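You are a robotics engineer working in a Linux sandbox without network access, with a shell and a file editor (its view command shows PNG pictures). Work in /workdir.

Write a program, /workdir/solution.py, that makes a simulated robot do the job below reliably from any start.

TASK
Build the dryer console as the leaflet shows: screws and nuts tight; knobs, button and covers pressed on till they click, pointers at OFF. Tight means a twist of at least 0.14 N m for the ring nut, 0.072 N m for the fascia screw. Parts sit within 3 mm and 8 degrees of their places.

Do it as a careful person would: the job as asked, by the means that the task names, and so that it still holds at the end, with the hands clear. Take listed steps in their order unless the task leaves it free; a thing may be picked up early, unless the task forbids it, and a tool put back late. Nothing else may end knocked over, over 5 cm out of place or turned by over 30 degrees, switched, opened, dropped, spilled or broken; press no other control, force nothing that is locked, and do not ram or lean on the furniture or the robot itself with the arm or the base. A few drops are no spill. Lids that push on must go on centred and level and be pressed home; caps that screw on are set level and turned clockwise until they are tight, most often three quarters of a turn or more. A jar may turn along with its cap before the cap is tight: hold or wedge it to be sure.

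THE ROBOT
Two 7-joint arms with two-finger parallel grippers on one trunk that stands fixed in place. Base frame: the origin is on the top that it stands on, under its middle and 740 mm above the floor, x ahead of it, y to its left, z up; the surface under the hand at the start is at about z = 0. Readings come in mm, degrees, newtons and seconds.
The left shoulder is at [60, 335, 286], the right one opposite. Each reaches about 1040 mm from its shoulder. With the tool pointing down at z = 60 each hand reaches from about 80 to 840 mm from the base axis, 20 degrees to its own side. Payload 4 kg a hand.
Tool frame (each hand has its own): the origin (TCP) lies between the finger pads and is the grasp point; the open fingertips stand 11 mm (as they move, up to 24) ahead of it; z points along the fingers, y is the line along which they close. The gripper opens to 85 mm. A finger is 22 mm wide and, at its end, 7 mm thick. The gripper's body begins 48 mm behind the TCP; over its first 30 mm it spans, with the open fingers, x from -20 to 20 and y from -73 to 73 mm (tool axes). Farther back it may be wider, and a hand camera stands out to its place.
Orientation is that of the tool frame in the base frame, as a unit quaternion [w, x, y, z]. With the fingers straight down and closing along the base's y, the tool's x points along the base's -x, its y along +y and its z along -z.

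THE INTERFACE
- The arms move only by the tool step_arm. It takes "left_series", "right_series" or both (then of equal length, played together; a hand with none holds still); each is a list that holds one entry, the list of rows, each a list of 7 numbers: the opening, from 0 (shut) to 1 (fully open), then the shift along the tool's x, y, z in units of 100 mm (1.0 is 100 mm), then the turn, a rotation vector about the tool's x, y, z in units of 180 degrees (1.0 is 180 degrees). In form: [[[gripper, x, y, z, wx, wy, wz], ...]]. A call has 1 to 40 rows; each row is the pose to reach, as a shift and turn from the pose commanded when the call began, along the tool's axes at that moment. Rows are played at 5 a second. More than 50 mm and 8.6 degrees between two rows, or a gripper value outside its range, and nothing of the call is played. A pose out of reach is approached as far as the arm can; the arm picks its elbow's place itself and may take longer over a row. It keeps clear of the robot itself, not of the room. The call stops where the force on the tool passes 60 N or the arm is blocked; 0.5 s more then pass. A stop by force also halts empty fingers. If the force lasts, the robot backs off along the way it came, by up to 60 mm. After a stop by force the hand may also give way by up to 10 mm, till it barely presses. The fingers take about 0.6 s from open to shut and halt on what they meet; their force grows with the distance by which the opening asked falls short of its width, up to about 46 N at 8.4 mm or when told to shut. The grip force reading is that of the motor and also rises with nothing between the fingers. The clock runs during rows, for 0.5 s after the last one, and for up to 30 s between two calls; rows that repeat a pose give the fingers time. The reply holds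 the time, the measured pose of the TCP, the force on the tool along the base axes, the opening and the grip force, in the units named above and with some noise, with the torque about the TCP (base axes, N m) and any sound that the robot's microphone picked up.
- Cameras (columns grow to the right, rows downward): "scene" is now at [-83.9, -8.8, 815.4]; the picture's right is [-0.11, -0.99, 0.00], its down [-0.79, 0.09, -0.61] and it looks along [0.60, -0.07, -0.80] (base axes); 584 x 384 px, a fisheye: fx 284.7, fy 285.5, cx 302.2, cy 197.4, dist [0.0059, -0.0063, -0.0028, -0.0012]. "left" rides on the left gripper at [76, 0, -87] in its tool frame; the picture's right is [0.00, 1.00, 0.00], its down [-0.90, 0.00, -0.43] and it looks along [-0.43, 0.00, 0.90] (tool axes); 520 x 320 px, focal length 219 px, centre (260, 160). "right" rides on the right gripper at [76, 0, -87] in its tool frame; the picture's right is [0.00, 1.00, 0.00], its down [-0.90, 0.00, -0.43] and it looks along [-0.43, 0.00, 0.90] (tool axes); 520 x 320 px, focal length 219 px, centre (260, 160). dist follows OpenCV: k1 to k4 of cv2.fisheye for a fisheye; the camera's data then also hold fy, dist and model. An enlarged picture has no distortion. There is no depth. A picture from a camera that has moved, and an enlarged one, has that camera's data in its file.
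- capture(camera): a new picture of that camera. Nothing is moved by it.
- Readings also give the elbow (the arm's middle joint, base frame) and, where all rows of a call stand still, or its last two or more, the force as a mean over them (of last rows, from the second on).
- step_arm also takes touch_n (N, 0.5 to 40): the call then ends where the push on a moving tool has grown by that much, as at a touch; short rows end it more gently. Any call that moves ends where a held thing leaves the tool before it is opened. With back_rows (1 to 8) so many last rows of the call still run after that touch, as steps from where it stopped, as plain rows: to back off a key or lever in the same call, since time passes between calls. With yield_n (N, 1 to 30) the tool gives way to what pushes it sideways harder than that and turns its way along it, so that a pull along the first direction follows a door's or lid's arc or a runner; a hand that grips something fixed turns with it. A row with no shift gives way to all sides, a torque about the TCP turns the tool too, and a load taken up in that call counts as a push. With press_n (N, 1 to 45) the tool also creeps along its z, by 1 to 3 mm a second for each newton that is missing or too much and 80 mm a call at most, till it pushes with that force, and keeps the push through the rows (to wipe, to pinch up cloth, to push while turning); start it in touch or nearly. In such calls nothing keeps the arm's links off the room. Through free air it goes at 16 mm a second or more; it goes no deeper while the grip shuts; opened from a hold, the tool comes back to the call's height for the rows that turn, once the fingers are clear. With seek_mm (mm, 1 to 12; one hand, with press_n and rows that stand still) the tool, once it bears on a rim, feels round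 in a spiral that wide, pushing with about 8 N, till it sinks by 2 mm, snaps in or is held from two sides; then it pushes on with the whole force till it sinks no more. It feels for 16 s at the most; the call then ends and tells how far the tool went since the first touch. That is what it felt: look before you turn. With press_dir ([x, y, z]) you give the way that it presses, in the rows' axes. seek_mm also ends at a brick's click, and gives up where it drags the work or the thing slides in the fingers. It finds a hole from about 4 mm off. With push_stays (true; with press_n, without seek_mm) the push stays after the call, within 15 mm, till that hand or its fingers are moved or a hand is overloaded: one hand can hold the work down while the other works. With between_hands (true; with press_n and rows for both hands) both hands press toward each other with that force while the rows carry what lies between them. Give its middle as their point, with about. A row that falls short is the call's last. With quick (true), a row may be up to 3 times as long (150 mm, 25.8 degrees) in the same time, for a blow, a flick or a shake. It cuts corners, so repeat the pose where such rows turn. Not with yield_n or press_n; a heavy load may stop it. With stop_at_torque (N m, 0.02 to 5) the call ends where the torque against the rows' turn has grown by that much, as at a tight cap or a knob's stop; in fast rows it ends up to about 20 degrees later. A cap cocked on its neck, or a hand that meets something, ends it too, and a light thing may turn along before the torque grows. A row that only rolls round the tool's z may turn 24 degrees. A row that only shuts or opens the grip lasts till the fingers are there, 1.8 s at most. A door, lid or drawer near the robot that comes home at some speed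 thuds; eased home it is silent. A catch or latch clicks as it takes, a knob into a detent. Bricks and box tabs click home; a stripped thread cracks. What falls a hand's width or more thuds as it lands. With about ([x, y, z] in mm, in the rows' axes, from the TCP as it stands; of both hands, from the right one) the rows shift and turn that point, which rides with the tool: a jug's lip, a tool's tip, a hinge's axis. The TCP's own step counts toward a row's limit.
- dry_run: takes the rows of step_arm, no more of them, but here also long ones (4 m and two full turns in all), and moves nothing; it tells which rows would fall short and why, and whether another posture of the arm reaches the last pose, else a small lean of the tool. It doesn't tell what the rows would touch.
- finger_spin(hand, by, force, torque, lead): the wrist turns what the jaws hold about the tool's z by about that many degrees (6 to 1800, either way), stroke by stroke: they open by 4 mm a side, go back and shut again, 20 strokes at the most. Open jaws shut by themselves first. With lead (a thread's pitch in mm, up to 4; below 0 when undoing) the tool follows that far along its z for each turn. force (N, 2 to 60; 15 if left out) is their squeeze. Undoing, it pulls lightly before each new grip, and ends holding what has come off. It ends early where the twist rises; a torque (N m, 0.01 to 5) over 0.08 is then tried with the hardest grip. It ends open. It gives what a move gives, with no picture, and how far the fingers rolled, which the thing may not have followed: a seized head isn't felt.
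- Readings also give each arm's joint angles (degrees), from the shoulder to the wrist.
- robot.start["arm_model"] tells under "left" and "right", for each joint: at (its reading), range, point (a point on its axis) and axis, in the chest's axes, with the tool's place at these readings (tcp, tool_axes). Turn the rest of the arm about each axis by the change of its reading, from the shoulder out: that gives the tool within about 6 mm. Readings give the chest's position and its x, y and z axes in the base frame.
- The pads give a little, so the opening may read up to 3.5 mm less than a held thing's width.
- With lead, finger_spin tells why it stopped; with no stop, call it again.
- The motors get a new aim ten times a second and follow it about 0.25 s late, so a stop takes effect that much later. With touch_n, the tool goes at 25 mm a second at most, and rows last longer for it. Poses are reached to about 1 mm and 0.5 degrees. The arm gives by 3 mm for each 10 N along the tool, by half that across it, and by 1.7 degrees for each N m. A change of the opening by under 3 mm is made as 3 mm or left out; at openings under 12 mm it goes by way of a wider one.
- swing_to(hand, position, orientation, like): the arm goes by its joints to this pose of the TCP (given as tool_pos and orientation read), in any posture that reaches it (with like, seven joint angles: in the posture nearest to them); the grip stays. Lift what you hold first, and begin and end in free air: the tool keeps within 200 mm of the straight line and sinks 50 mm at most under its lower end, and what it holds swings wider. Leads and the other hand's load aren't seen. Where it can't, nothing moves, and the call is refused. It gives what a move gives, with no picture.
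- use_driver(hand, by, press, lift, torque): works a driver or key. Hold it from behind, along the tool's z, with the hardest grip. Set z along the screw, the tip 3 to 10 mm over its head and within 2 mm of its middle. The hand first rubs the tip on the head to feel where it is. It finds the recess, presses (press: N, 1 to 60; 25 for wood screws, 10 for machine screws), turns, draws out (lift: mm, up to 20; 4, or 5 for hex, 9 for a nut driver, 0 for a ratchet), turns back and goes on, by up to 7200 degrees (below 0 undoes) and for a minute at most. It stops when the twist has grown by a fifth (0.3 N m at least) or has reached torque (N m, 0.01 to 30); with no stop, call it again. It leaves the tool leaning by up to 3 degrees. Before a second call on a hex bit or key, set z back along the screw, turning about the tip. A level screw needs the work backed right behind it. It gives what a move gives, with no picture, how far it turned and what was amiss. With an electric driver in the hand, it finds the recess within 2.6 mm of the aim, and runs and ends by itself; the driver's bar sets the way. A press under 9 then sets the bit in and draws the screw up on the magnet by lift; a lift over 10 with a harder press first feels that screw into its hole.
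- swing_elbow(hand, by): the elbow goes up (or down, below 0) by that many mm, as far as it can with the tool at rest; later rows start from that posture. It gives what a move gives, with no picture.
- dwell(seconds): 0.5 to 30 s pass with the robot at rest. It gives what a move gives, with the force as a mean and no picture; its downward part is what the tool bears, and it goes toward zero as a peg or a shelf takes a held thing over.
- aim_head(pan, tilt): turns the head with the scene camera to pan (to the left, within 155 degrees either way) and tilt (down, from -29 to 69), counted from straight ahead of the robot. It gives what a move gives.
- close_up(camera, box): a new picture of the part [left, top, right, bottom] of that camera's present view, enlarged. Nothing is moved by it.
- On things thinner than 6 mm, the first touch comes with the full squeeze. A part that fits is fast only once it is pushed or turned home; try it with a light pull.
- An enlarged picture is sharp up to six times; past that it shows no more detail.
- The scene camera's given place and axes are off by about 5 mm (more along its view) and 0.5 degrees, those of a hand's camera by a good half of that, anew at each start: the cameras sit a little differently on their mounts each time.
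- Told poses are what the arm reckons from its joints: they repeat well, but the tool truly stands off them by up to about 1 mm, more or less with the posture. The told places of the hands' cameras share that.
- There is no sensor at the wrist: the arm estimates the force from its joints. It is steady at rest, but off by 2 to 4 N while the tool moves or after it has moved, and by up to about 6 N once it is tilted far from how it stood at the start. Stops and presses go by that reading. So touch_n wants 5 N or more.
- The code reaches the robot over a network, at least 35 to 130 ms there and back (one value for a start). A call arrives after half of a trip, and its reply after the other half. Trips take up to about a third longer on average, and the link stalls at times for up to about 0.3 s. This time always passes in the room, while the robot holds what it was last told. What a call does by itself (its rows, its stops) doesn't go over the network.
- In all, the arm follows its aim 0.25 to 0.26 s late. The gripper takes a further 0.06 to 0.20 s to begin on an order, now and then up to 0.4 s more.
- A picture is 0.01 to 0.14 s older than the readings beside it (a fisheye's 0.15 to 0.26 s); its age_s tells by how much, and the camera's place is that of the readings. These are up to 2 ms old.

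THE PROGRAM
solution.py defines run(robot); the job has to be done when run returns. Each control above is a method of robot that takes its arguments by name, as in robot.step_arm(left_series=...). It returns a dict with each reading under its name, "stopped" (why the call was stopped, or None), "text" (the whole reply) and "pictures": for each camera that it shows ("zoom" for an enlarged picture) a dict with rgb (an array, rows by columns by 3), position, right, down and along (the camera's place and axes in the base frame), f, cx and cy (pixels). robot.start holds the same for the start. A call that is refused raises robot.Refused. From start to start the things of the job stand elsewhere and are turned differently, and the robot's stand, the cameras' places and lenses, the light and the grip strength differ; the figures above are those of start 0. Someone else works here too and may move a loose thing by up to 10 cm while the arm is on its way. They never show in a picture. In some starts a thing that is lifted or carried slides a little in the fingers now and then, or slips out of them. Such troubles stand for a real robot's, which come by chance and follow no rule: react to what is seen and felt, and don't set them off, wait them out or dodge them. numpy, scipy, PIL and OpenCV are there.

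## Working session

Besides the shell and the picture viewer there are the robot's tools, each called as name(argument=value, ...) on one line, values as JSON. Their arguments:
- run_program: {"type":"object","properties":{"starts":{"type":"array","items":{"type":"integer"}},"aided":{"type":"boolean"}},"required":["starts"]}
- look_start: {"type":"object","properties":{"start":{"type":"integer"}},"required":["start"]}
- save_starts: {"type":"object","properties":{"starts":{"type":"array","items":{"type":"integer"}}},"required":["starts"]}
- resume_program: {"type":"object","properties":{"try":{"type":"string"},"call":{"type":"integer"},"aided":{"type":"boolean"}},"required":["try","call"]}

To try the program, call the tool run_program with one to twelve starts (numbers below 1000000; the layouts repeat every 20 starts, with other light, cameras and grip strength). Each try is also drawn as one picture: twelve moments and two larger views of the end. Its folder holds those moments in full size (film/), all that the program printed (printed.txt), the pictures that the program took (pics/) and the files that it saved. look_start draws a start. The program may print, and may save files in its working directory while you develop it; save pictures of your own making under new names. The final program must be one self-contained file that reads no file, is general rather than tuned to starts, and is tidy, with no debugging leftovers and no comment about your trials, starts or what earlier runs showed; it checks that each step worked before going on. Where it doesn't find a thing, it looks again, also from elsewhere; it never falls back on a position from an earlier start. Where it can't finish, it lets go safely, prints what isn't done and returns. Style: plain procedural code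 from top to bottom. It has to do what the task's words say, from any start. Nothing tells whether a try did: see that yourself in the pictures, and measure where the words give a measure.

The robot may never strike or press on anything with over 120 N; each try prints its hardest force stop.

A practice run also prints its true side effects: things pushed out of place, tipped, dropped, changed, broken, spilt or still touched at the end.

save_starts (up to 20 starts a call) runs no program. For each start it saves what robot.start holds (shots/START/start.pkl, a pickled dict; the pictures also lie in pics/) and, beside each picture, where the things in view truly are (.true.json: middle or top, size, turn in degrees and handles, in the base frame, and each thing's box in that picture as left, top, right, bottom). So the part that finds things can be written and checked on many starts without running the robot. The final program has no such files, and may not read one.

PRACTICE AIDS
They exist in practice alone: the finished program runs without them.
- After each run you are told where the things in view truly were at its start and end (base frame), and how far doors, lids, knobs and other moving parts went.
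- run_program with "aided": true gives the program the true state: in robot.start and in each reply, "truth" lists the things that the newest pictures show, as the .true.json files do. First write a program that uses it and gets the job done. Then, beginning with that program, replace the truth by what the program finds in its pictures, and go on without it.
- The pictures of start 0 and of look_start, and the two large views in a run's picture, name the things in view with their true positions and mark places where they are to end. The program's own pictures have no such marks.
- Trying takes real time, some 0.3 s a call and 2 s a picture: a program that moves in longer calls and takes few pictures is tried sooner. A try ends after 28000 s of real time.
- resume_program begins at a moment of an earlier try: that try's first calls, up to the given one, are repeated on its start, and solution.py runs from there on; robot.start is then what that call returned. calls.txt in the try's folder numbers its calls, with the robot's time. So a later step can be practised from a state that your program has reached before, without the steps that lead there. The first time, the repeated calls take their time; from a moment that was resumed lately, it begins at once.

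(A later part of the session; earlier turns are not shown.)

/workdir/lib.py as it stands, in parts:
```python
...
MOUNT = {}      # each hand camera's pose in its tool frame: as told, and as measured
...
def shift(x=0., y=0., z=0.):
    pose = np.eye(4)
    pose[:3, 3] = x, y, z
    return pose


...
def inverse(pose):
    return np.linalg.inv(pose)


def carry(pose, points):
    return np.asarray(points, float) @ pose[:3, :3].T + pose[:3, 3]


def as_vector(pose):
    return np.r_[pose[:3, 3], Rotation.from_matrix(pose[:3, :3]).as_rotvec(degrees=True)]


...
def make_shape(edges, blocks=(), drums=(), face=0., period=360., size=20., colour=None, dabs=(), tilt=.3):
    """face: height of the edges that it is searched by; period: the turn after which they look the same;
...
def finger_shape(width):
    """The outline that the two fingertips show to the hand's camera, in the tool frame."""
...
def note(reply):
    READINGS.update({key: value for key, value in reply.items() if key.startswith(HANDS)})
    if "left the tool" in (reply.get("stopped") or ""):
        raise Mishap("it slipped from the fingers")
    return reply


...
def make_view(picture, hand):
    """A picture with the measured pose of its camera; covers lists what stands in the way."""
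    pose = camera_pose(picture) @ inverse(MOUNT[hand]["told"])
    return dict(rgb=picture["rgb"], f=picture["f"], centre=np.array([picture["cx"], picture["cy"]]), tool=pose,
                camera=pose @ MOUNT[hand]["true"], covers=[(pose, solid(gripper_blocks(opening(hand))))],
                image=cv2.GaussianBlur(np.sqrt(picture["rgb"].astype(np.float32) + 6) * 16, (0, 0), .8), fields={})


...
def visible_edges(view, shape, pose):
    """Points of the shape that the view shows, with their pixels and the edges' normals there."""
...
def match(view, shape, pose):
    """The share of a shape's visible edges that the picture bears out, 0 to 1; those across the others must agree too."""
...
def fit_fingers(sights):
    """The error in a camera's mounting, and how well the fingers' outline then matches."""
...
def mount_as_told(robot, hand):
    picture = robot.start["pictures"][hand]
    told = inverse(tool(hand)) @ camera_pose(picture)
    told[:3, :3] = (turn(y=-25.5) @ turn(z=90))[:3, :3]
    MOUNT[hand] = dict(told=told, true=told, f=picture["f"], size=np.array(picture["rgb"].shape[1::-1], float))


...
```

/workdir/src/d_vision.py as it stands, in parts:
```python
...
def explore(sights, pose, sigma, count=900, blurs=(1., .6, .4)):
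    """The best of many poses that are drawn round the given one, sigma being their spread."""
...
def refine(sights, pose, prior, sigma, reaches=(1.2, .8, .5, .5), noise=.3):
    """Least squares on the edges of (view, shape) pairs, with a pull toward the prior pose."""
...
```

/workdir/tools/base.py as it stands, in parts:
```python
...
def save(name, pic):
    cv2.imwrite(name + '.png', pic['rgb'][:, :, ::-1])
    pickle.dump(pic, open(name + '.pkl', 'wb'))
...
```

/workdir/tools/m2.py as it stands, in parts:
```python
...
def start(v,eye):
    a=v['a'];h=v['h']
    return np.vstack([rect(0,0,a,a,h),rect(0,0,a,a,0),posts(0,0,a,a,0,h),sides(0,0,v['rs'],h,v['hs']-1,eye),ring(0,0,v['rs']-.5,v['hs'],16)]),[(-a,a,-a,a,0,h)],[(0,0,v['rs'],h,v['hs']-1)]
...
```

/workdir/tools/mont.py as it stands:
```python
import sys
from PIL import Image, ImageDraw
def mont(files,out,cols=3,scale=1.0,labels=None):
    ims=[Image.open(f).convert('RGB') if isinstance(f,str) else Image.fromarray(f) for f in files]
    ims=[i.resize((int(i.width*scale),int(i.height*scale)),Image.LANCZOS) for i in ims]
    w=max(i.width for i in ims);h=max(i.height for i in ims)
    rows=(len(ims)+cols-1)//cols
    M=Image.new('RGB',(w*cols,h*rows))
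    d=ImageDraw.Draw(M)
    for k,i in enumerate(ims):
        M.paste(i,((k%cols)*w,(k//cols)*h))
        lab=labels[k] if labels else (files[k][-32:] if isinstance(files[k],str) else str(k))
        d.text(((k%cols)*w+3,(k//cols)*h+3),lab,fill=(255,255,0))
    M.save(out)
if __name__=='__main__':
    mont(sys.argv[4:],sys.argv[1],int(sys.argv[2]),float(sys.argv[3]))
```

```bash
cd /workdir; ls runs/049_start136/pics | grep png | tr '\n' ' '; python3 tools/mont.py view/a.png 2 1 $(ls runs/049_start136/pics/*zoom*.png | sed -n '1p;2p;7p;8p'); sed -n 72,86p src/b_shapes.py; sed -n 150,205p src/d_vision.py
```

```text
000_left.png 000_right.png 000_scene.png 006_zoom.png 008_zoom.png 012_zoom.png 014_zoom.png 018_zoom.png 020_zoom.png 024_zoom.png 026_zoom.png def finger_shape(width):
    """The outline that the two fingertips show to the hand's camera, in the tool frame."""
    tip, edges = tip_length(width), []
    for side in (-1, 1):
        inner, outer = side * width / 2, side * (width / 2 + 6.5)
        edges += [line((10.27, inner, tip - 2.4), (10.27, outer, tip - 2.4), .3),
                  line((11, outer, tip - 4), (11, outer, tip - 14), .8),
                  line((6, inner, tip), (-6, inner, tip), 1.), line((-11, inner, tip - 4), (-11, inner, tip - 31), 1.5)]
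        a = np.radians(np.linspace(100, 170, 6))
        edges.append(np.c_[5 * np.cos(a) - 6, inner + 0 * a, tip - 5 + 5 * np.sin(a), -np.sin(a), 0 * a, np.cos(a)])
    return make_shape(edges)


SEAT_X = {"timer switch": -155.2, "heat switch": -82., "signal switch": -8.8,
          "buzzer": 48.2, "time display": 108.1, "start switch": 168.1}
    alike = directions[::4] @ directions.T
    across = agreement[alike[(alike > .9).sum(1).argmax()] < .5]
    return float(min(agreement.mean(), 1.7 * across.sum() / max(len(across), 6)))


def explore(sights, pose, sigma, count=900, blurs=(1., .6, .4)):
    """The best of many poses that are drawn round the given one, sigma being their spread."""
    best, width = np.zeros(6), np.array(sigma, float)
    for blur_mm in blurs:
        guesses = best + np.vstack([np.zeros(6), RANDOM.normal(size=(count, 6)) * width])
        turns = Rotation.from_rotvec(guesses[:, 3:], degrees=True).as_matrix()
        score = -.002 * ((guesses / sigma) ** 2).sum(1)
        for view, shape in sights:
            points, _, normals = visible_edges(view, shape, pose @ as_pose(best))
            if len(points) < 15:
                continue
            chosen = RANDOM.permutation(len(points))[:250]
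            pixels = project(view, carry(pose, points[chosen] @ turns.transpose(0, 2, 1) + guesses[:, None, :3]))
            blur = float(max(1., np.round(blur_mm * scale_at(view, pose @ shift(*points.mean(0))))))
            agreement = (sample(field_of(view, blur), pixels) * doubled(normals[chosen])).sum(2)
            score += np.clip(agreement, -.3, 1).mean(1) / len(sights)
        best, width, count = guesses[score.argmax()], width * .35, 900
    return pose @ as_pose(best)


def nearest_edges(view, pixels, normals, reach):
    """How far along each normal the picture has an edge, and how sure that is."""
    steps = np.arange(-np.ceil(reach) - 1, np.ceil(reach) + 1.1, .5)
    across = pixels[:, None] + steps[:, None] * normals[:, None]
    profile = sum(sample(view["image"], across + side * normals[:, None, ::-1] * [1, -1], cv2.INTER_CUBIC)
                  for side in (-1.5, 0, 1.5)) / 3
    slope = np.linalg.norm(profile[:, 2:] - profile[:, :-2], axis=2)
    before, here, after = slope[:, :-2], slope[:, 1:-1], slope[:, 2:]
    peaks = here * ((here >= after) & (here > before))
    index = np.arange(len(pixels)), (np.sqrt(peaks) * np.exp(-(steps[2:-2] / reach) ** 2)).argmax(1)
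    bend = np.minimum(before[index] - 2 * here[index] + after[index], -1e-6)
    return steps[2:-2][index[1]] + np.clip(.25 * (before - after)[index] / bend, -.5, .5), np.clip((peaks[index] - 2) / 6, 0, 1)


def refine(sights, pose, prior, sigma, reaches=(1.2, .8, .5, .5), noise=.3):
    """Least squares on the edges of (view, shape) pairs, with a pull toward the prior pose."""
    nudges = [as_pose(.01 * row) for row in np.eye(6)]
    for reach in reaches:
        slopes, errors, weights, limits = [np.zeros((0, 6))], [[]], [[]], [[]]
        for view, shape in sights:
            points, pixels, normals = visible_edges(view, shape, pose)
            if len(points) < 8:
                continue
            scale = scale_at(view, pose @ shift(*points.mean(0)))
            reach_px = max(reach * scale, 1.5)
            offsets, sure = nearest_edges(view, pixels, normals, reach_px)
            moved = [((project(view, carry(pose @ nudge, points)) - pixels) * normals).sum(1) for nudge in nudges]
            slopes.append(np.transpose(moved) / .01 / scale)
            errors.append(offsets / scale)
            weights.append(sure / noise ** 2)
            limits.append(np.full(len(points), .35 * reach_px / scale))
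```

View /workdir/view/a.png

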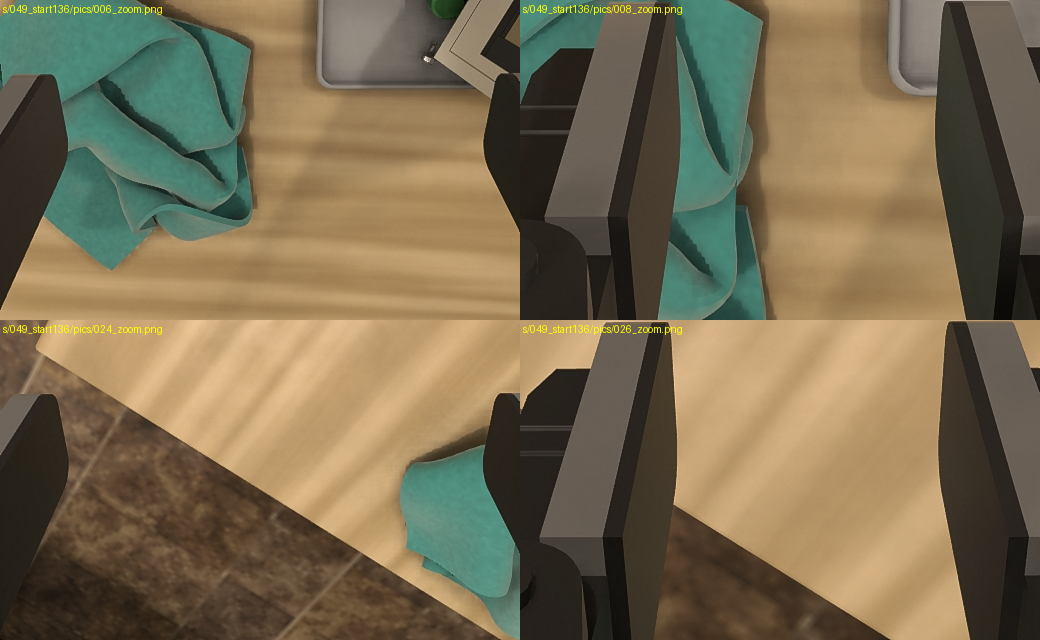

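```bash
cd /workdir && ls src tools && wc -l src/* solution.py && grep -n "def " src/d_vision.py
```

```text
src:
a_geom.py
b_shapes.py
c_motion.py
d_vision.py
e_search.py
f_world.py
g_travel.py
h_handle.py
i_job.py
t_a.py
t_b.py
t_c.py
t_drop.py
t_stress.py
z_dev.py

tools:
base.py
bundle.py
chk.py
ed.py
lg.sh
ll.sh
m.sh
m1.py
m2.py
m3.py
meas.py
mont.py
mv.py
sc.py
sc_old.py
sd.py
sf.py
sm.py
st.sh
sv.py
t10.py
t11.py
t12.py
t8.py
t9.py
vv.sh
   104 src/a_geom.py
   216 src/b_shapes.py
   154 src/c_motion.py
   265 src/d_vision.py
   273 src/e_search.py
   221 src/f_world.py
   199 src/g_travel.py
   454 src/h_handle.py
    88 src/i_job.py
     7 src/t_a.py
    72 src/t_b.py
    38 src/t_c.py
     8 src/t_drop.py
    25 src/t_stress.py
   124 src/z_dev.py
  1974 solution.py
  4222 total
3:def camera_pose(picture):
10:def make_view(picture, hand):
18:def snap(robot, hand, target, zoom):
27:def panorama(robot, hand):
41:def project(view, points):
46:def sample(image, pixels, kind=cv2.INTER_LINEAR):
50:def scale_at(view, pose):
55:def hidden(points, eye, shape, inset=.4):
70:def in_sight(view, points, border=5):
79:def outline(shape, eye):
91:def visible_edges(view, shape, pose):
103:def apart_from(view, known, reach):
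105:    def marks(pixels, normals):
112:def doubled(normals):
116:def edge_field(image):
127:def spread(field, blur):
131:def field_of(view, blur):
142:def match(view, shape, pose):
155:def explore(sights, pose, sigma, count=900, blurs=(1., .6, .4)):
175:def nearest_edges(view, pixels, normals, reach):
189:def refine(sights, pose, prior, sigma, reaches=(1.2, .8, .5, .5), noise=.3):
215:def fit(view, shape, prior, sigma, axes=None):
225:def match_of(result):
229:def finger_sight(robot, hand, width, zoom):
238:def fit_fingers(sights):
248:def mount_as_told(robot, hand):
255:def calibrate(robot, hand):
```

```bash
cd /workdir && cat src/d_vision.py
```

```text
# ---------------------------------------------------------------- pictures

def camera_pose(picture):
    u, _, v = np.linalg.svd(np.c_[picture["right"], picture["down"], picture["along"]])
    pose = shift(*picture["position"])
    pose[:3, :3] = u @ v
    return pose


def make_view(picture, hand):
    """A picture with the measured pose of its camera; covers lists what stands in the way."""
    pose = camera_pose(picture) @ inverse(MOUNT[hand]["told"])
    return dict(rgb=picture["rgb"], f=picture["f"], centre=np.array([picture["cx"], picture["cy"]]), tool=pose,
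                camera=pose @ MOUNT[hand]["true"], covers=[(pose, solid(gripper_blocks(opening(hand))))],
                image=cv2.GaussianBlur(np.sqrt(picture["rgb"].astype(np.float32) + 6) * 16, (0, 0), .8), fields={})


def snap(robot, hand, target, zoom):
    """A picture from a hand's camera, enlarged round a point in the room."""
    point = carry(inverse(tool(hand) @ MOUNT[hand]["true"]), target)
    size, half = MOUNT[hand]["size"], MOUNT[hand]["size"] / 2 / zoom
    middle = np.clip(point[:2] / max(point[2], 1) * MOUNT[hand]["f"] + size / 2, half, size - half)
    reply = robot.close_up(camera=hand, box=np.r_[middle - half, middle + half].round().tolist())
    return make_view(reply["pictures"]["zoom"], hand)


def panorama(robot, hand):
    """The camera's whole view at twice its size: four enlarged quarters, each given the whole view's exposure."""
    whole = robot.capture(camera=hand)["pictures"][hand]["rgb"].astype(np.float32)
    w, h = (MOUNT[hand]["size"] / 2).astype(int).tolist()
    rgb, tiles = np.zeros((4 * h, 4 * w, 3), np.uint8), []
    for x, y in ((0, 0), (w, 0), (0, h), (w, h)):
        tiles.append(robot.close_up(camera=hand, box=[x, y, x + w, y + h])["pictures"]["zoom"])
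        small, quarter = cv2.resize(tiles[-1]["rgb"], (w, h), interpolation=cv2.INTER_AREA), whole[y:y + h, x:x + w]
        unclipped = np.maximum(small, quarter).max(2) <= max(240, np.percentile(np.maximum(small, quarter), 30))
        gain = np.median((quarter[unclipped] + 1) / (small[unclipped] + 1.), axis=0)
        rgb[2 * y:2 * y + 2 * h, 2 * x:2 * x + 2 * w] = np.clip(tiles[-1]["rgb"] * gain, 0, 255)
    return make_view(dict(tiles[0], rgb=rgb), hand)


def project(view, points):
    seen = carry(inverse(view["camera"]), points)
    return seen[..., :2] / np.maximum(seen[..., 2:], 1) * view["f"] + view["centre"]


def sample(image, pixels, kind=cv2.INTER_LINEAR):
    return cv2.remap(image, (pixels - .5).astype(np.float32), None, kind)


def scale_at(view, pose):
    """Pixels for each mm."""
    return view["f"] / max(carry(inverse(view["camera"]), pose[:3, 3])[2], 60)


def hidden(points, eye, shape, inset=.4):
    ray = eye - points
    ray[abs(ray) < 1e-9] = 1e-9
    result = np.zeros(len(points), bool)
    for block in shape["blocks"]:
        a, b = (np.array(block[0::2]) + inset - points) / ray, (np.array(block[1::2]) - inset - points) / ray
        result |= np.maximum(np.minimum(a, b).max(1), 0) < np.minimum(np.maximum(a, b).min(1), 1)
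    for x, y, r, z0, z1 in shape["drums"]:
        span = np.sort(np.clip((np.array([z0 + inset, z1 - inset]) - points[:, 2:]) / ray[:, 2:], 0, 1))
        offset = points[:, :2] - [x, y]
        nearest = np.clip(-(offset * ray[:, :2]).sum(1) / (ray[:, :2] ** 2).sum(1), span[:, 0], span[:, 1])
        result |= (span[:, 1] > span[:, 0]) & (np.linalg.norm(offset + nearest[:, None] * ray[:, :2], axis=1) < r - inset)
    return result


def in_sight(view, points, border=5):
    pixels = project(view, points)
    result = (pixels > border).all(1) & (pixels < np.array(view["rgb"].shape[1::-1]) - border).all(1)
    for pose, shape in view["covers"]:
        back = inverse(pose @ shape["rest"])
        result &= ~hidden(carry(back, points), carry(back, view["camera"][:3, 3]), shape, -.3)
    return result


def outline(shape, eye):
    """The edges of a shape that face an eye, with the flanks of its drums."""
    edges = [shape["edges"]]
    for x, y, r, z0, z1 in shape["drums"]:
        spread = np.arccos(min(r / np.hypot(eye[0] - x, eye[1] - y), 1.))
        for a in np.arctan2(eye[1] - y, eye[0] - x) + np.array([-spread, spread]):
            foot = np.array([x + r * np.cos(a), y + r * np.sin(a), 0])
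            edges.append(line(foot + [0, 0, z0], foot + [0, 0, z1], min(2., r / 3), .6))
    edges = np.vstack(edges)
    return edges[~hidden(edges[:, :3], eye, shape)]


def visible_edges(view, shape, pose):
    """Points of the shape that the view shows, with their pixels and the edges' normals there."""
    edges = outline(shape, carry(inverse(pose @ shape["rest"]), view["camera"][:3, 3]))
    edges = np.c_[carry(shape["rest"], edges[:, :3]), edges[:, 3:] @ shape["rest"][:3, :3].T]
    edges = edges[in_sight(view, carry(pose, edges[:, :3]))]
    pixels = project(view, carry(pose, edges[:, :3]))
    along = project(view, carry(pose, edges[:, :3] + .1 * edges[:, 3:])) - pixels
    normals = along[:, ::-1] * [-1, 1] / (np.linalg.norm(along, axis=1, keepdims=True) + 1e-12)
    new = view["is_new"](pixels, normals) if "is_new" in view else slice(None)
    return edges[new, :3], pixels[new], normals[new]


def apart_from(view, known, reach):
    """The view in which edges don't count that run within so many pixels of those of known things."""
    def marks(pixels, normals):
        return np.c_[pixels / reach, 1.5 * doubled(normals)]

    tree = cKDTree(np.vstack([marks(*visible_edges(view | dict(covers=[]), shape, pose)[1:]) for pose, shape in known]))
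    return view | dict(covers=view["covers"][:1] + known, is_new=lambda *edges: tree.query(marks(*edges), distance_upper_bound=1)[0] > 1)


def doubled(normals):
    return np.stack([normals[..., 0] ** 2 - normals[..., 1] ** 2, 2 * normals[..., 0] * normals[..., 1]], -1)


def edge_field(image):
    """Thin edges, each pixel a vector of up to unit length at twice the angle of the edge's normal."""
    gx, gy = (cv2.Sobel(image, cv2.CV_32F, *order, scale=1 / 8) for order in ((1, 0), (0, 1)))
    field = np.dstack([(gx * gx - gy * gy).sum(2), 2 * (gx * gy).sum(2)])
    power = np.linalg.norm(field, axis=2) + 1e-6
    angle = np.arctan2(field[..., 1], field[..., 0]) / 2
    grid, normal = np.dstack(np.indices(power.shape)[::-1]) + .5, np.dstack([np.cos(angle), np.sin(angle)])
    crest = (power >= sample(power, grid + normal)) & (power > sample(power, grid - normal))
    return field * (crest * np.clip((np.sqrt(power) - 1.5) / 4, 0, 1) / power)[..., None].astype(np.float32)


def spread(field, blur):
    return cv2.GaussianBlur(field, (0, 0), blur) * np.float32(2.5 * blur)


def field_of(view, blur):
    fields = view["fields"]
    if 0 not in fields:
        fields[0] = edge_field(view["image"])
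    if blur not in fields:
        fields[blur] = spread(fields[0], blur)
    return fields[blur]


# ---------------------------------------------------------------- fitting shapes to pictures

def match(view, shape, pose):
    """The share of a shape's visible edges that the picture bears out, 0 to 1; those across the others must agree too."""
    _, pixels, normals = visible_edges(view, shape, pose)
    if len(pixels) < 15:
        return 0.
    blur = float(np.clip(np.round(.4 * scale_at(view, pose), 1), 1., 2.))
    directions = doubled(normals)
    agreement = np.clip((sample(field_of(view, blur), pixels[None])[0] * directions).sum(1), 0, 1)
    alike = directions[::4] @ directions.T
    across = agreement[alike[(alike > .9).sum(1).argmax()] < .5]
    return float(min(agreement.mean(), 1.7 * across.sum() / max(len(across), 6)))


def explore(sights, pose, sigma, count=900, blurs=(1., .6, .4)):
    """The best of many poses that are drawn round the given one, sigma being their spread."""
    best, width = np.zeros(6), np.array(sigma, float)
    for blur_mm in blurs:
        guesses = best + np.vstack([np.zeros(6), RANDOM.normal(size=(count, 6)) * width])
        turns = Rotation.from_rotvec(guesses[:, 3:], degrees=True).as_matrix()
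        score = -.002 * ((guesses / sigma) ** 2).sum(1)
        for view, shape in sights:
            points, _, normals = visible_edges(view, shape, pose @ as_pose(best))
            if len(points) < 15:
                continue
            chosen = RANDOM.permutation(len(points))[:250]
            pixels = project(view, carry(pose, points[chosen] @ turns.transpose(0, 2, 1) + guesses[:, None, :3]))
            blur = float(max(1., np.round(blur_mm * scale_at(view, pose @ shift(*points.mean(0))))))
            agreement = (sample(field_of(view, blur), pixels) * doubled(normals[chosen])).sum(2)
            score += np.clip(agreement, -.3, 1).mean(1) / len(sights)
        best, width, count = guesses[score.argmax()], width * .35, 900
    return pose @ as_pose(best)


def nearest_edges(view, pixels, normals, reach):
    """How far along each normal the picture has an edge, and how sure that is."""
    steps = np.arange(-np.ceil(reach) - 1, np.ceil(reach) + 1.1, .5)
    across = pixels[:, None] + steps[:, None] * normals[:, None]
    profile = sum(sample(view["image"], across + side * normals[:, None, ::-1] * [1, -1], cv2.INTER_CUBIC)
                  for side in (-1.5, 0, 1.5)) / 3
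    slope = np.linalg.norm(profile[:, 2:] - profile[:, :-2], axis=2)
    before, here, after = slope[:, :-2], slope[:, 1:-1], slope[:, 2:]
    peaks = here * ((here >= after) & (here > before))
    index = np.arange(len(pixels)), (np.sqrt(peaks) * np.exp(-(steps[2:-2] / reach) ** 2)).argmax(1)
    bend = np.minimum(before[index] - 2 * here[index] + after[index], -1e-6)
    return steps[2:-2][index[1]] + np.clip(.25 * (before - after)[index] / bend, -.5, .5), np.clip((peaks[index] - 2) / 6, 0, 1)


def refine(sights, pose, prior, sigma, reaches=(1.2, .8, .5, .5), noise=.3):
    """Least squares on the edges of (view, shape) pairs, with a pull toward the prior pose."""
    nudges = [as_pose(.01 * row) for row in np.eye(6)]
    for reach in reaches:
        slopes, errors, weights, limits = [np.zeros((0, 6))], [[]], [[]], [[]]
        for view, shape in sights:
            points, pixels, normals = visible_edges(view, shape, pose)
            if len(points) < 8:
                continue
            scale = scale_at(view, pose @ shift(*points.mean(0)))
            reach_px = max(reach * scale, 1.5)
            offsets, sure = nearest_edges(view, pixels, normals, reach_px)
            moved = [((project(view, carry(pose @ nudge, points)) - pixels) * normals).sum(1) for nudge in nudges]
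            slopes.append(np.transpose(moved) / .01 / scale)
            errors.append(offsets / scale)
            weights.append(sure / noise ** 2)
            limits.append(np.full(len(points), .35 * reach_px / scale))
        slopes, errors, weights, limits = map(np.concatenate, (slopes, errors, weights, limits))
        pull, drift, change = np.array(sigma, float) ** -2, as_vector(inverse(prior) @ pose), np.zeros(6)
        for _ in range(6):
            trust = weights / (1 + ((errors - slopes @ change) / limits) ** 2)
            change = np.linalg.solve(slopes.T @ (slopes * trust[:, None]) + np.diag(pull), slopes.T @ (trust * errors) - pull * drift)
        pose = pose @ as_pose(change)
    return pose


def fit(view, shape, prior, sigma, axes=None):
    """The pose of a shape that stands near the prior one, and how well it matches; sigma is along and about the axes."""
    axes = prior if axes is None else axes
    offset = inverse(axes) @ prior
    sights = [(view, shape | dict(rest=offset @ shape["rest"]))]
    blurs = (1., .6, .4) if max(sigma[:3]) < 3.5 else (2.5, 1.5, 1., .6, .4)
    pose = refine(sights, explore(sights, axes, sigma, 300 * len(blurs), blurs), axes, sigma)
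    return pose @ offset, match(*sights[0], pose)


def match_of(result):
    return result[1]


def finger_sight(robot, hand, width, zoom):
    """A picture of the fingertips, and their outline in the frame of the camera as it is told."""
    width = set_grip(robot, hand, width, 2) if abs(width - opening(hand)) > 1 else opening(hand)
    view = snap(robot, hand, carry(tool(hand), [0, 0, tip_length(width) - 8]), zoom)
    view.update(camera=np.eye(4), covers=[])
    edges, back = finger_shape(width)["edges"], inverse(MOUNT[hand]["told"])
    return view, make_shape([np.c_[carry(back, edges[:, :3]), edges[:, 3:] @ back[:3, :3].T]])


def fit_fingers(sights):
    """The error in a camera's mounting, and how well the fingers' outline then matches."""
    results = []
    for depth in (-7, 0, 7):
        error = explore(sights, shift(z=depth), [2.5, 2.5, 3.5, .01, .01, .01], 6000, (.5, .3, .2))
        error = refine(sights, error, np.eye(4), [2, 2, 4, .3, .3, .3], (.6, .5, .3, .2, .2), .1)
        results.append((error, min(match(view, shape, error) for view, shape in sights)))
    return max(results, key=match_of)


def mount_as_told(robot, hand):
    picture = robot.start["pictures"][hand]
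    told = inverse(tool(hand)) @ camera_pose(picture)
    told[:3, :3] = (turn(y=-25.5) @ turn(z=90))[:3, :3]
    MOUNT[hand] = dict(told=told, true=told, f=picture["f"], size=np.array(picture["rgb"].shape[1::-1], float))


def calibrate(robot, hand):
    """Measures how the camera sits on its hand, from the outline of the hand's own fingers."""
    for attempt in range(4):
        error, quality = fit_fingers([finger_sight(robot, hand, 85, 2.6), finger_sight(robot, hand, 30, 5.)])
        if quality > .55:
            MOUNT[hand]["true"] = MOUNT[hand]["told"] @ inverse(error)
            return
        move(robot, hand, shift(x=40) @ tool(hand) @ turn(z=20))
    raise Trouble(f"the {hand} camera doesn't show its fingers")
```

```bash
cd /workdir && ls runs/049_start136/pics | head -40; head -30 runs/049_start136/calls.txt | cut -c1-200; cat runs/049_start136/pics/006_zoom.json; echo; grep -n "def finger_shape" -A22 src/b_shapes.py; grep -n "def prepare" -A32 src/*.py | cut -c1-220; cat tools/sf.py | head -40
```

```text
000_left.json
000_left.png
000_right.json
000_right.png
000_scene.json
000_scene.png
006_zoom.json
006_zoom.png
008_zoom.json
008_zoom.png
012_zoom.json
012_zoom.png
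014_zoom.json
014_zoom.png
018_zoom.json
018_zoom.png
020_zoom.json
020_zoom.png
024_zoom.json
024_zoom.png
026_zoom.json
026_zoom.png
1 2.5 s swing_to
2 5.0 s swing_to
3 7.5 s swing_to
4 10.0 s swing_to
5 10.0 s close_up
6 11.6 s step_arm
7 11.7 s close_up
8 13.4 s step_arm
9 15.0 s step_arm
10 15.0 s close_up
11 16.6 s step_arm
12 16.7 s close_up
13 18.4 s step_arm
14 19.7 s step_arm
15 19.8 s close_up
16 21.6 s step_arm
17 21.7 s close_up
18 23.4 s step_arm
19 24.9 s step_arm
20 25.0 s close_up
21 26.4 s step_arm
22 26.5 s close_up
23 28.1 s step_arm
{"position": [563.1, 329.4, 378.5], "right": [-0.0013, -1.0, 0.0004], "down": [-0.9633, 0.0014, 0.2686], "along": [-0.2686, -0.0001, -0.9633], "f": 568.6, "cx": 262.6, "cy": -5.1, "age_s": 0.04}
72:def finger_shape(width):
73-    """The outline that the two fingertips show to the hand's camera, in the tool frame."""
74-    tip, edges = tip_length(width), []
75-    for side in (-1, 1):
76-        inner, outer = side * width / 2, side * (width / 2 + 6.5)
77-        edges += [line((10.27, inner, tip - 2.4), (10.27, outer, tip - 2.4), .3),
78-                  line((11, outer, tip - 4), (11, outer, tip - 14), .8),
79-                  line((6, inner, tip), (-6, inner, tip), 1.), line((-11, inner, tip - 4), (-11, inner, tip - 31), 1.5)]
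80-        a = np.radians(np.linspace(100, 170, 6))
81-        edges.append(np.c_[5 * np.cos(a) - 6, inner + 0 * a, tip - 5 + 5 * np.sin(a), -np.sin(a), 0 * a, np.cos(a)])
82-    return make_shape(edges)
83-
84-
85-SEAT_X = {"timer switch": -155.2, "heat switch": -82., "signal switch": -8.8,
86-          "buzzer": 48.2, "time display": 108.1, "start switch": 168.1}
87-ROTARY = ("timer switch", "heat switch", "signal switch")
88-TAB_Y = dict.fromkeys(ROTARY, 20.5) | {"time display": 17.5}
89-KEYED = (*TAB_Y, "housing", "fascia", "control knob")
90-SCREW_X = 212.
91-TRAYS = {"left": "knob tray", "right": "switch tray"}
92-WORK_AREA = np.array([(150., -850.), (850., 480.)])
93-TRAY_Z, FLOOR_Z, RIM_Z, FASCIA_Z, REST_Z = 4., 5., 33., 38., 16.
94-SEAT_Z = dict.fromkeys(SEAT_X, FLOOR_Z) | {"fascia": RIM_Z, "fascia screw": 27.5, "ring nut": FASCIA_Z, "start button": 40.5,
src/i_job.py:7:def prepare(robot):
src/i_job.py-8-    """Readies both arms and their cameras, and finds the housing, the trays and the leaflet."""
src/i_job.py-9-    note(robot.start)
src/i_job.py-10-    update_console()
src/i_job.py-11-    for hand in HANDS:
src/i_job.py-12-        GRIP[hand] = 85.
src/i_job.py-13-        mount_as_told(robot, hand)
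src/i_job.py-14-        swing(robot, hand, RESTS[hand])
src/i_job.py-15-        calibrate(robot, hand)
src/i_job.py-16-    for x, y in ((340, 100), (330, 220), (320, 0)):
src/i_job.py-17-        move(robot, "left", at_least(tool("left"), OVER_ALL), hand_pose((x, y, OVER_ALL), 180, (0, -10)), grip=85)
src/i_job.py-18-        note_fixture(overview(robot, "left", x, y), "leaflet")
src/i_job.py-19-        if "leaflet" in PLACE:
src/i_job.py-20-            break
src/i_job.py-21-    else:
src/i_job.py-22-        raise Trouble("the leaflet's stand isn't in its place and may be in the arms' way")
src/i_job.py-23-    for count, (hand, x, y) in enumerate(VIEWPOINTS, 1):
src/i_job.py-24-        survey(robot, hand, x, y, missing="fascia screw" if hand == "left" else None)
src/i_job.py-25-        if count >= 4 and "housing" in PLACE:
src/i_job.py-26-            return
src/i_job.py-27-    raise Trouble("the housing isn't to be seen")
src/i_job.py-28-
src/i_job.py-29-
src/i_job.py-30-def back_off(robot):
src/i_job.py-31-    """Takes both hands up from the work."""
src/i_job.py-32-    for hand in HANDS:
src/i_job.py-33-        if tool(hand)[2, 3] < LEVELS[0]:
src/i_job.py-34-            move(robot, hand, raised(tool(hand), LEVELS[0] - tool(hand)[2, 3]))
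src/i_job.py-35-
src/i_job.py-36-
src/i_job.py-37-def install(robot, name, seat):
src/i_job.py-38-    """Fits one part, and goes at it again where an attempt goes wrong. Returns how many attempts did."""
src/i_job.py-39-    FAILED.clear()
import sys,time; sys.path.insert(0,'/workdir/tools')
from sm import *
D=pickle.load(open('/tmp/screws.pkl','rb'))
for i in (523,519,1052,520,1044,496,497): D[i]['true']=D[i]['pose']
def feats(view,pose,level):
    cell,radius,z=.3,60,level+3.7
    point=carry(pose,[0,0,8])
    x,y=np.meshgrid(*(m+np.arange(-radius,radius+1)*cell for m in point[:2])); points=np.dstack([x,y,np.full_like(x,z)])
    blur = max(.7, .6 * cell * scale_at(view, shift(*point)))
    logs = np.log(sample(cv2.GaussianBlur(view["rgb"].astype(np.float32), (0, 0), blur), project(view, points)) + 12)
    light, tint = logs.mean(2), cv2.GaussianBlur(logs[..., 0] - logs[..., 2], (0, 0), 1)
    d=screw_outline(view,pose,z,cell,radius)
    inside,outside,rim=d<-.6,(d>1)&(d<4),abs(d)<.2
    gt,gl=np.median(tint[outside]),np.median(light[outside])
    grad=cv2.morphologyEx(light, cv2.MORPH_GRADIENT, np.ones((3, 3)))
    top=cv2.morphologyEx(light, cv2.MORPH_TOPHAT, np.ones((15, 15)))
    glint=np.minimum(top,light-gl)
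    n=np.dstack(np.gradient(d)[::-1]); n/=np.linalg.norm(n,axis=2,keepdims=True)+1e-9
    ag=(spread(edge_field(logs*40),1.3)*doubled(n)).sum(2)[rim]
    sec=((np.arctan2(n[...,1],n[...,0])[rim]+np.pi)/2/np.pi*6).astype(int)%6
    secs=np.sort([np.clip(ag[sec==k],-1,1).mean() if (sec==k).any() else 0 for k in range(6)])
    corner=np.sqrt(np.maximum(cv2.cornerMinEigenVal(light,7),0))
    c=lambda a:np.clip(a,0,1)
    alike=(abs(light-gl)<.15)&(abs(tint-gt)<.08)
    F=dict(busy_in=c((grad-.04)/.15)[inside].mean(),busy_out=c((grad-.08)/.2)[outside].mean(),
      grey_in=c((gt-tint)/.2)[inside].mean(),tint_in=c(abs(tint-.1)/.4)[inside].mean(),tint_out=c((abs(tint-gt)-.05)/.15)[outside].mean(),
      glint=c((glint-.12)/.15)[inside].mean(),alike=alike[inside].mean(),rim=np.clip(ag,-1,1).mean(),rimp=np.clip(ag,0,1).mean(),rimh=(ag>.25).mean(),sec0=secs[0],sec1=secs[1],
      corner=c(corner/.05)[inside].mean(),corner_out=c(corner/.05)[outside].mean(),bright_out=c((light-gl-.15)/.2)[outside].mean(),
      dark_in=c(gl-light)[inside].mean(),sd_in=light[inside].std(),
      share=np.percentile(tint[inside],85)-.6*gt, tsd=tint[inside].std(), corr=np.corrcoef(tint[inside],light[inside]+1e-6*RANDOM.normal(size=inside.sum()))[0,1],
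      cov=np.cov(tint[inside],light[inside])[0,1])
    return F
if __name__=='__main__':
    for d in D: d['F']=feats(d,d['pose'],d['level'])|dict(q=d['q'])
    K=list(D[0]['F']); I=[i for i in range(len(D)) if i not in (1109,)]
    X=np.nan_to_num([[D[i]['F'][k] for k in K] for i in I]); Y=np.array([D[i]['true'] is not None for i in I])
    pickle.dump((K,I,X,Y),open('/tmp/sf.pkl','wb'))
```

```bash
cd /workdir && cat build.sh; cat > tools/cal.py <<'E'
import sys,json,time; sys.path.insert(0,'/workdir')
from lib import *
from PIL import Image
def load(p):
    d=json.load(open(p+'.json')); d['rgb']=np.array(Image.open(p+'.png').convert('RGB')); return d
run=sys.argv[1]; P='/workdir/runs/%s/pics/'%run
print(open(P+'000_left.json').read())
E
python3 tools/cal.py 049_start136; cat runs/049_start136/printed.txt | head; ls runs/049_start136; for s in 112 113 114; do cat runs/048_start$s/pics/000_left.json; echo; cat runs/048_start$s/pics/00[2-9]_zoom.json | head -c 420; echo; done
```

```text
#!/bin/bash
cd /workdir/src; cat [a-r]_*.py > ../lib.py; cat ../lib.py "$@" > ../solution.py; python3 -m py_compile ../solution.py
{"position": [296.1, 27.5, 439.6], "right": [-0.0006, 1.0, -0.0], "down": [0.902, 0.0005, 0.4316], "along": [0.4316, 0.0002, -0.902], "f": 218.7, "cx": 260.0, "cy": 160.0, "age_s": 0.034}
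Stopped: the left camera doesn't show its fingers. Not fitted: 1 timer switch, 1 heat switch, 1 signal switch, 1 buzzer, 1 time display, 1 start switch, 1 fascia, 2 fascia screw, 3 ring nut, 1 start button, 3 control knob, 2 end cover.
calls.txt
film
film.png
pics
printed.txt
solution.py
{"position": [498.1, 43.7, 357.3], "right": [0.0013, 1.0, 0.0002], "down": [0.9032, -0.0013, 0.4293], "along": [0.4293, -0.0005, -0.9032], "f": 218.7, "cx": 260.0, "cy": 160.0, "age_s": 0.128}
{"position": [559.8, 329.4, 379.6], "right": [-0.0038, -1.0, 0.002], "down": [-0.9641, 0.0042, 0.2656], "along": [-0.2656, -0.0009, -0.9641], "f": 568.6, "cx": 262.6, "cy": 7.9, "age_s": 0.111}{"position": [559.9, 329.2, 379.5], "right": [-0.0045, -1.0, 0.0017], "down": [-0.964, 0.0047, 0.2658], "along": [-0.2658, -0.0004, -0.964], "f": 1093.5, "cx": 265.0, "cy": -60.0, "age_s": 0.133}
{"position": [298.4, -17.4, 350.6], "right": [-0.0006, 1.0, -0.0011], "down": [0.9023, 0.0011, 0.4311], "along": [0.4311, -0.0008, -0.9023], "f": 218.7, "cx": 260.0, "cy": 160.0, "age_s": 0.041}
{"position": [561.2, 330.2, 378.5], "right": [0.0035, -1.0, 0.0022], "down": [-0.9636, -0.0028, 0.2672], "along": [-0.2671, -0.003, -0.9636], "f": 568.6, "cx": 262.6, "cy": 7.9, "age_s": 0.047}{"position": [561.1, 329.9, 378.5], "right": [0.0028, -1.0, 0.002], "down": [-0.9636, -0.0023, 0.2672], "along": [-0.2671, -0.0026, -0.9636], "f": 1093.5, "cx": 265.0, "cy": -55.0, "age_s": 0.023}
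{"position": [462.9, -60.6, 386.1], "right": [-0.0021, 1.0, -0.0018], "down": [0.903, 0.0027, 0.4296], "along": [0.4296, -0.0008, -0.903], "f": 218.7, "cx": 260.0, "cy": 160.0, "age_s": 0.052}
{"position": [560.1, 329.2, 379.0], "right": [0.0048, -1.0, -0.001], "down": [-0.9633, -0.0049, 0.2685], "along": [-0.2685, -0.0003, -0.9633], "f": 568.6, "cx": 262.6, "cy": 7.9, "age_s": 0.026}{"position": [560.2, 329.1, 379.1], "right": [0.0044, -1.0, -0.0012], "down": [-0.9633, -0.0045, 0.2683], "along": [-0.2683, 0.0001, -0.9633], "f": 1093.5, "cx": 265.0, "cy": -60.0, "age_s": 0.039}
```

save_starts(starts=[136])

```text
shots/136: start.pkl, pics/000_scene.true.json, pics/000_right.true.json, pics/000_left.true.json
```

```bash
cd /workdir && cat > tools/cal.py <<'E'
import sys,json,time,pickle,types; sys.path.insert(0,'/workdir')
from lib import *
import lib
from PIL import Image
def load(p):
    d=json.load(open(p+'.json')); d['rgb']=np.array(Image.open(p+'.png').convert('RGB')); return d
P='/workdir/runs/049_start136/pics/'
st=pickle.load(open('/workdir/shots/136/start.pkl','rb'))
robot=types.SimpleNamespace(start=st)
note(st); mount_as_told(robot,'left'); print(MOUNT['left']['told'].round(2))
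def sight(n,width):
    view=make_view(load(P+'%03d_zoom'%n),'left'); view.update(camera=np.eye(4), covers=[])
    edges, back = finger_shape(width)["edges"], inverse(MOUNT['left']["told"])
    return view, make_shape([np.c_[carry(back, edges[:, :3]), edges[:, 3:] @ back[:3, :3].T]])
if __name__=='__main__':
  ims=[]
  for a,b in ((6,8),(12,14),(18,20),(24,26)):
    s=[sight(a,85),sight(b,30)]
    t=time.time(); e,q=fit_fingers(s); print(as_vector(e).round(2),round(q,2),[round(match(*x,e),2) for x in s],round(time.time()-t,1))
    for v,sh in s:
        im=v['rgb'].copy()
        for p in visible_edges(v,sh,e)[1]: cv2.circle(im,tuple(p.astype(int).tolist()),1,(255,0,0),-1)
        for p in visible_edges(v,sh,np.eye(4))[1]: cv2.circle(im,tuple(p.astype(int).tolist()),1,(0,255,0),-1)
        ims.append(im)
  Image.fromarray(np.vstack([np.hstack(ims[i:i+2]) for i in (0,2)])).save('/workdir/view/a.png')
E
python3 tools/cal.py
```

```text
[[  0.    -0.9   -0.43  79.4 ]
 [  1.     0.     0.     0.76]
 [  0.    -0.43   0.9  -85.9 ]
 [  0.     0.     0.     1.  ]]
[ 3.18 -4.67  0.99  0.38  0.55 -0.17] 0.23 [0.23, 0.34] 0.5
[-1.83  0.99  9.28 -0.13  0.01  0.3 ] 0.0 [0.35, 0.0] 0.4
[ 2.59 -4.95  0.67  0.32  0.05 -0.15] 0.17 [0.23, 0.17] 0.4
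[ 2.49 -3.58  8.28  0.45 -0.42 -0.18] 0.01 [0.18, 0.01] 0.4
```

View /workdir/view/a.png

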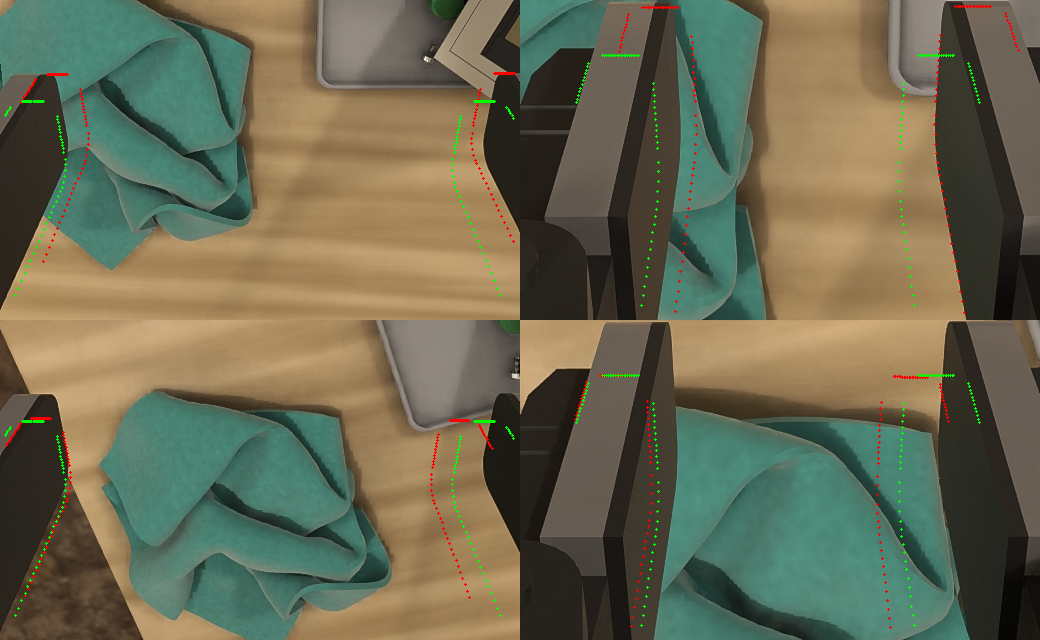

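```bash
cd /workdir && cat > tools/cal2.py <<'E'
import sys; sys.path.insert(0,'/workdir/tools')
from cal import *
def fit2(sights):
    results = []
    for depth in (-12, -8, -4, 0, 4, 8, 12):
        error = explore(sights, shift(z=depth), [4, 4, 2.5, .01, .01, .01], 6000, (.8, .5, .3, .2))
        error = refine(sights, error, np.eye(4), [2, 2, 4, .3, .3, .3], (.6, .5, .3, .2, .2), .1)
        results.append((error, min(match(view, shape, error) for view, shape in sights)))
    print([round(r[1],2) for r in results])
    return max(results, key=match_of)
if __name__=='__main__':
  ims=[]
  for a,b in ((6,8),(12,14),(18,20),(24,26)):
    s=[sight(a,85),sight(b,30)]
    t=time.time(); e,q=fit2(s); print(as_vector(e).round(2),round(q,2),[round(match(*x,e),2) for x in s],round(time.time()-t,1), (MOUNT['left']['told']@inverse(e))[:3,3].round(1))
    for v,sh in s:
        im=v['rgb'].copy()
        for p in visible_edges(v,sh,e)[1]: cv2.circle(im,tuple(p.astype(int).tolist()),1,(255,0,0),-1)
        ims.append(im)
  Image.fromarray(np.vstack([np.hstack(ims[i:i+2]) for i in (0,2)])).save('/workdir/view/a.png')
E
python3 tools/cal2.py; grep -h -i "mount\|calib" runs/047_start*/printed.txt | head -24 | cut -c1-200; grep -n -i "calib\|mount" src/z_dev.py
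```

```text
[[  0.    -0.9   -0.43  79.4 ]
 [  1.     0.     0.     0.76]
 [  0.    -0.43   0.9  -85.9 ]
 [  0.     0.     0.     1.  ]]
[0.0, 0.0, 0.0, 0.0, 0.0, 0.15, 0.07]
[ 1.37 -4.54  1.84  0.44 -0.63 -0.19] 0.15 [0.43, 0.15] 1.2 [ 76.1  -0.7 -89.5]
[0.0, 0.0, 0.0, 0.0, 0.0, 0.17, 0.08]
[-0.15 -5.32  0.4   0.3   0.04 -0.49] 0.17 [0.36, 0.17] 1.1 [ 74.8   0.9 -88.6]
[0.0, 0.0, 0.0, 0.0, 0.0, 0.0, 0.19]
[ 2.88 -4.81  8.76  0.08 -0.37 -0.06] 0.19 [0.22, 0.19] 1.2 [ 78.8  -2.2 -95.9]
[0.0, 0.0, 0.0, 0.0, 0.23, 0.11, 0.0]
[ 2.29 -6.51 -2.3  -0.26  0.09 -0.12] 0.23 [0.3, 0.23] 1.2 [ 72.5  -1.6 -86.6]
89:    return dict(MOUNT=MOUNT, PLACE=PLACE, LOOSE=LOOSE, WANTED=WANTED, GRIP=GRIP, LOST=LOST, READINGS=READINGS, call=_R[0].n)
99:    MOUNT.update(s["MOUNT"]); PLACE.update(s["PLACE"]); LOOSE[:] = s["LOOSE"]; GRIP.update(s["GRIP"]); READINGS.update(s["READINGS"]); robot.n = s["call"]
```

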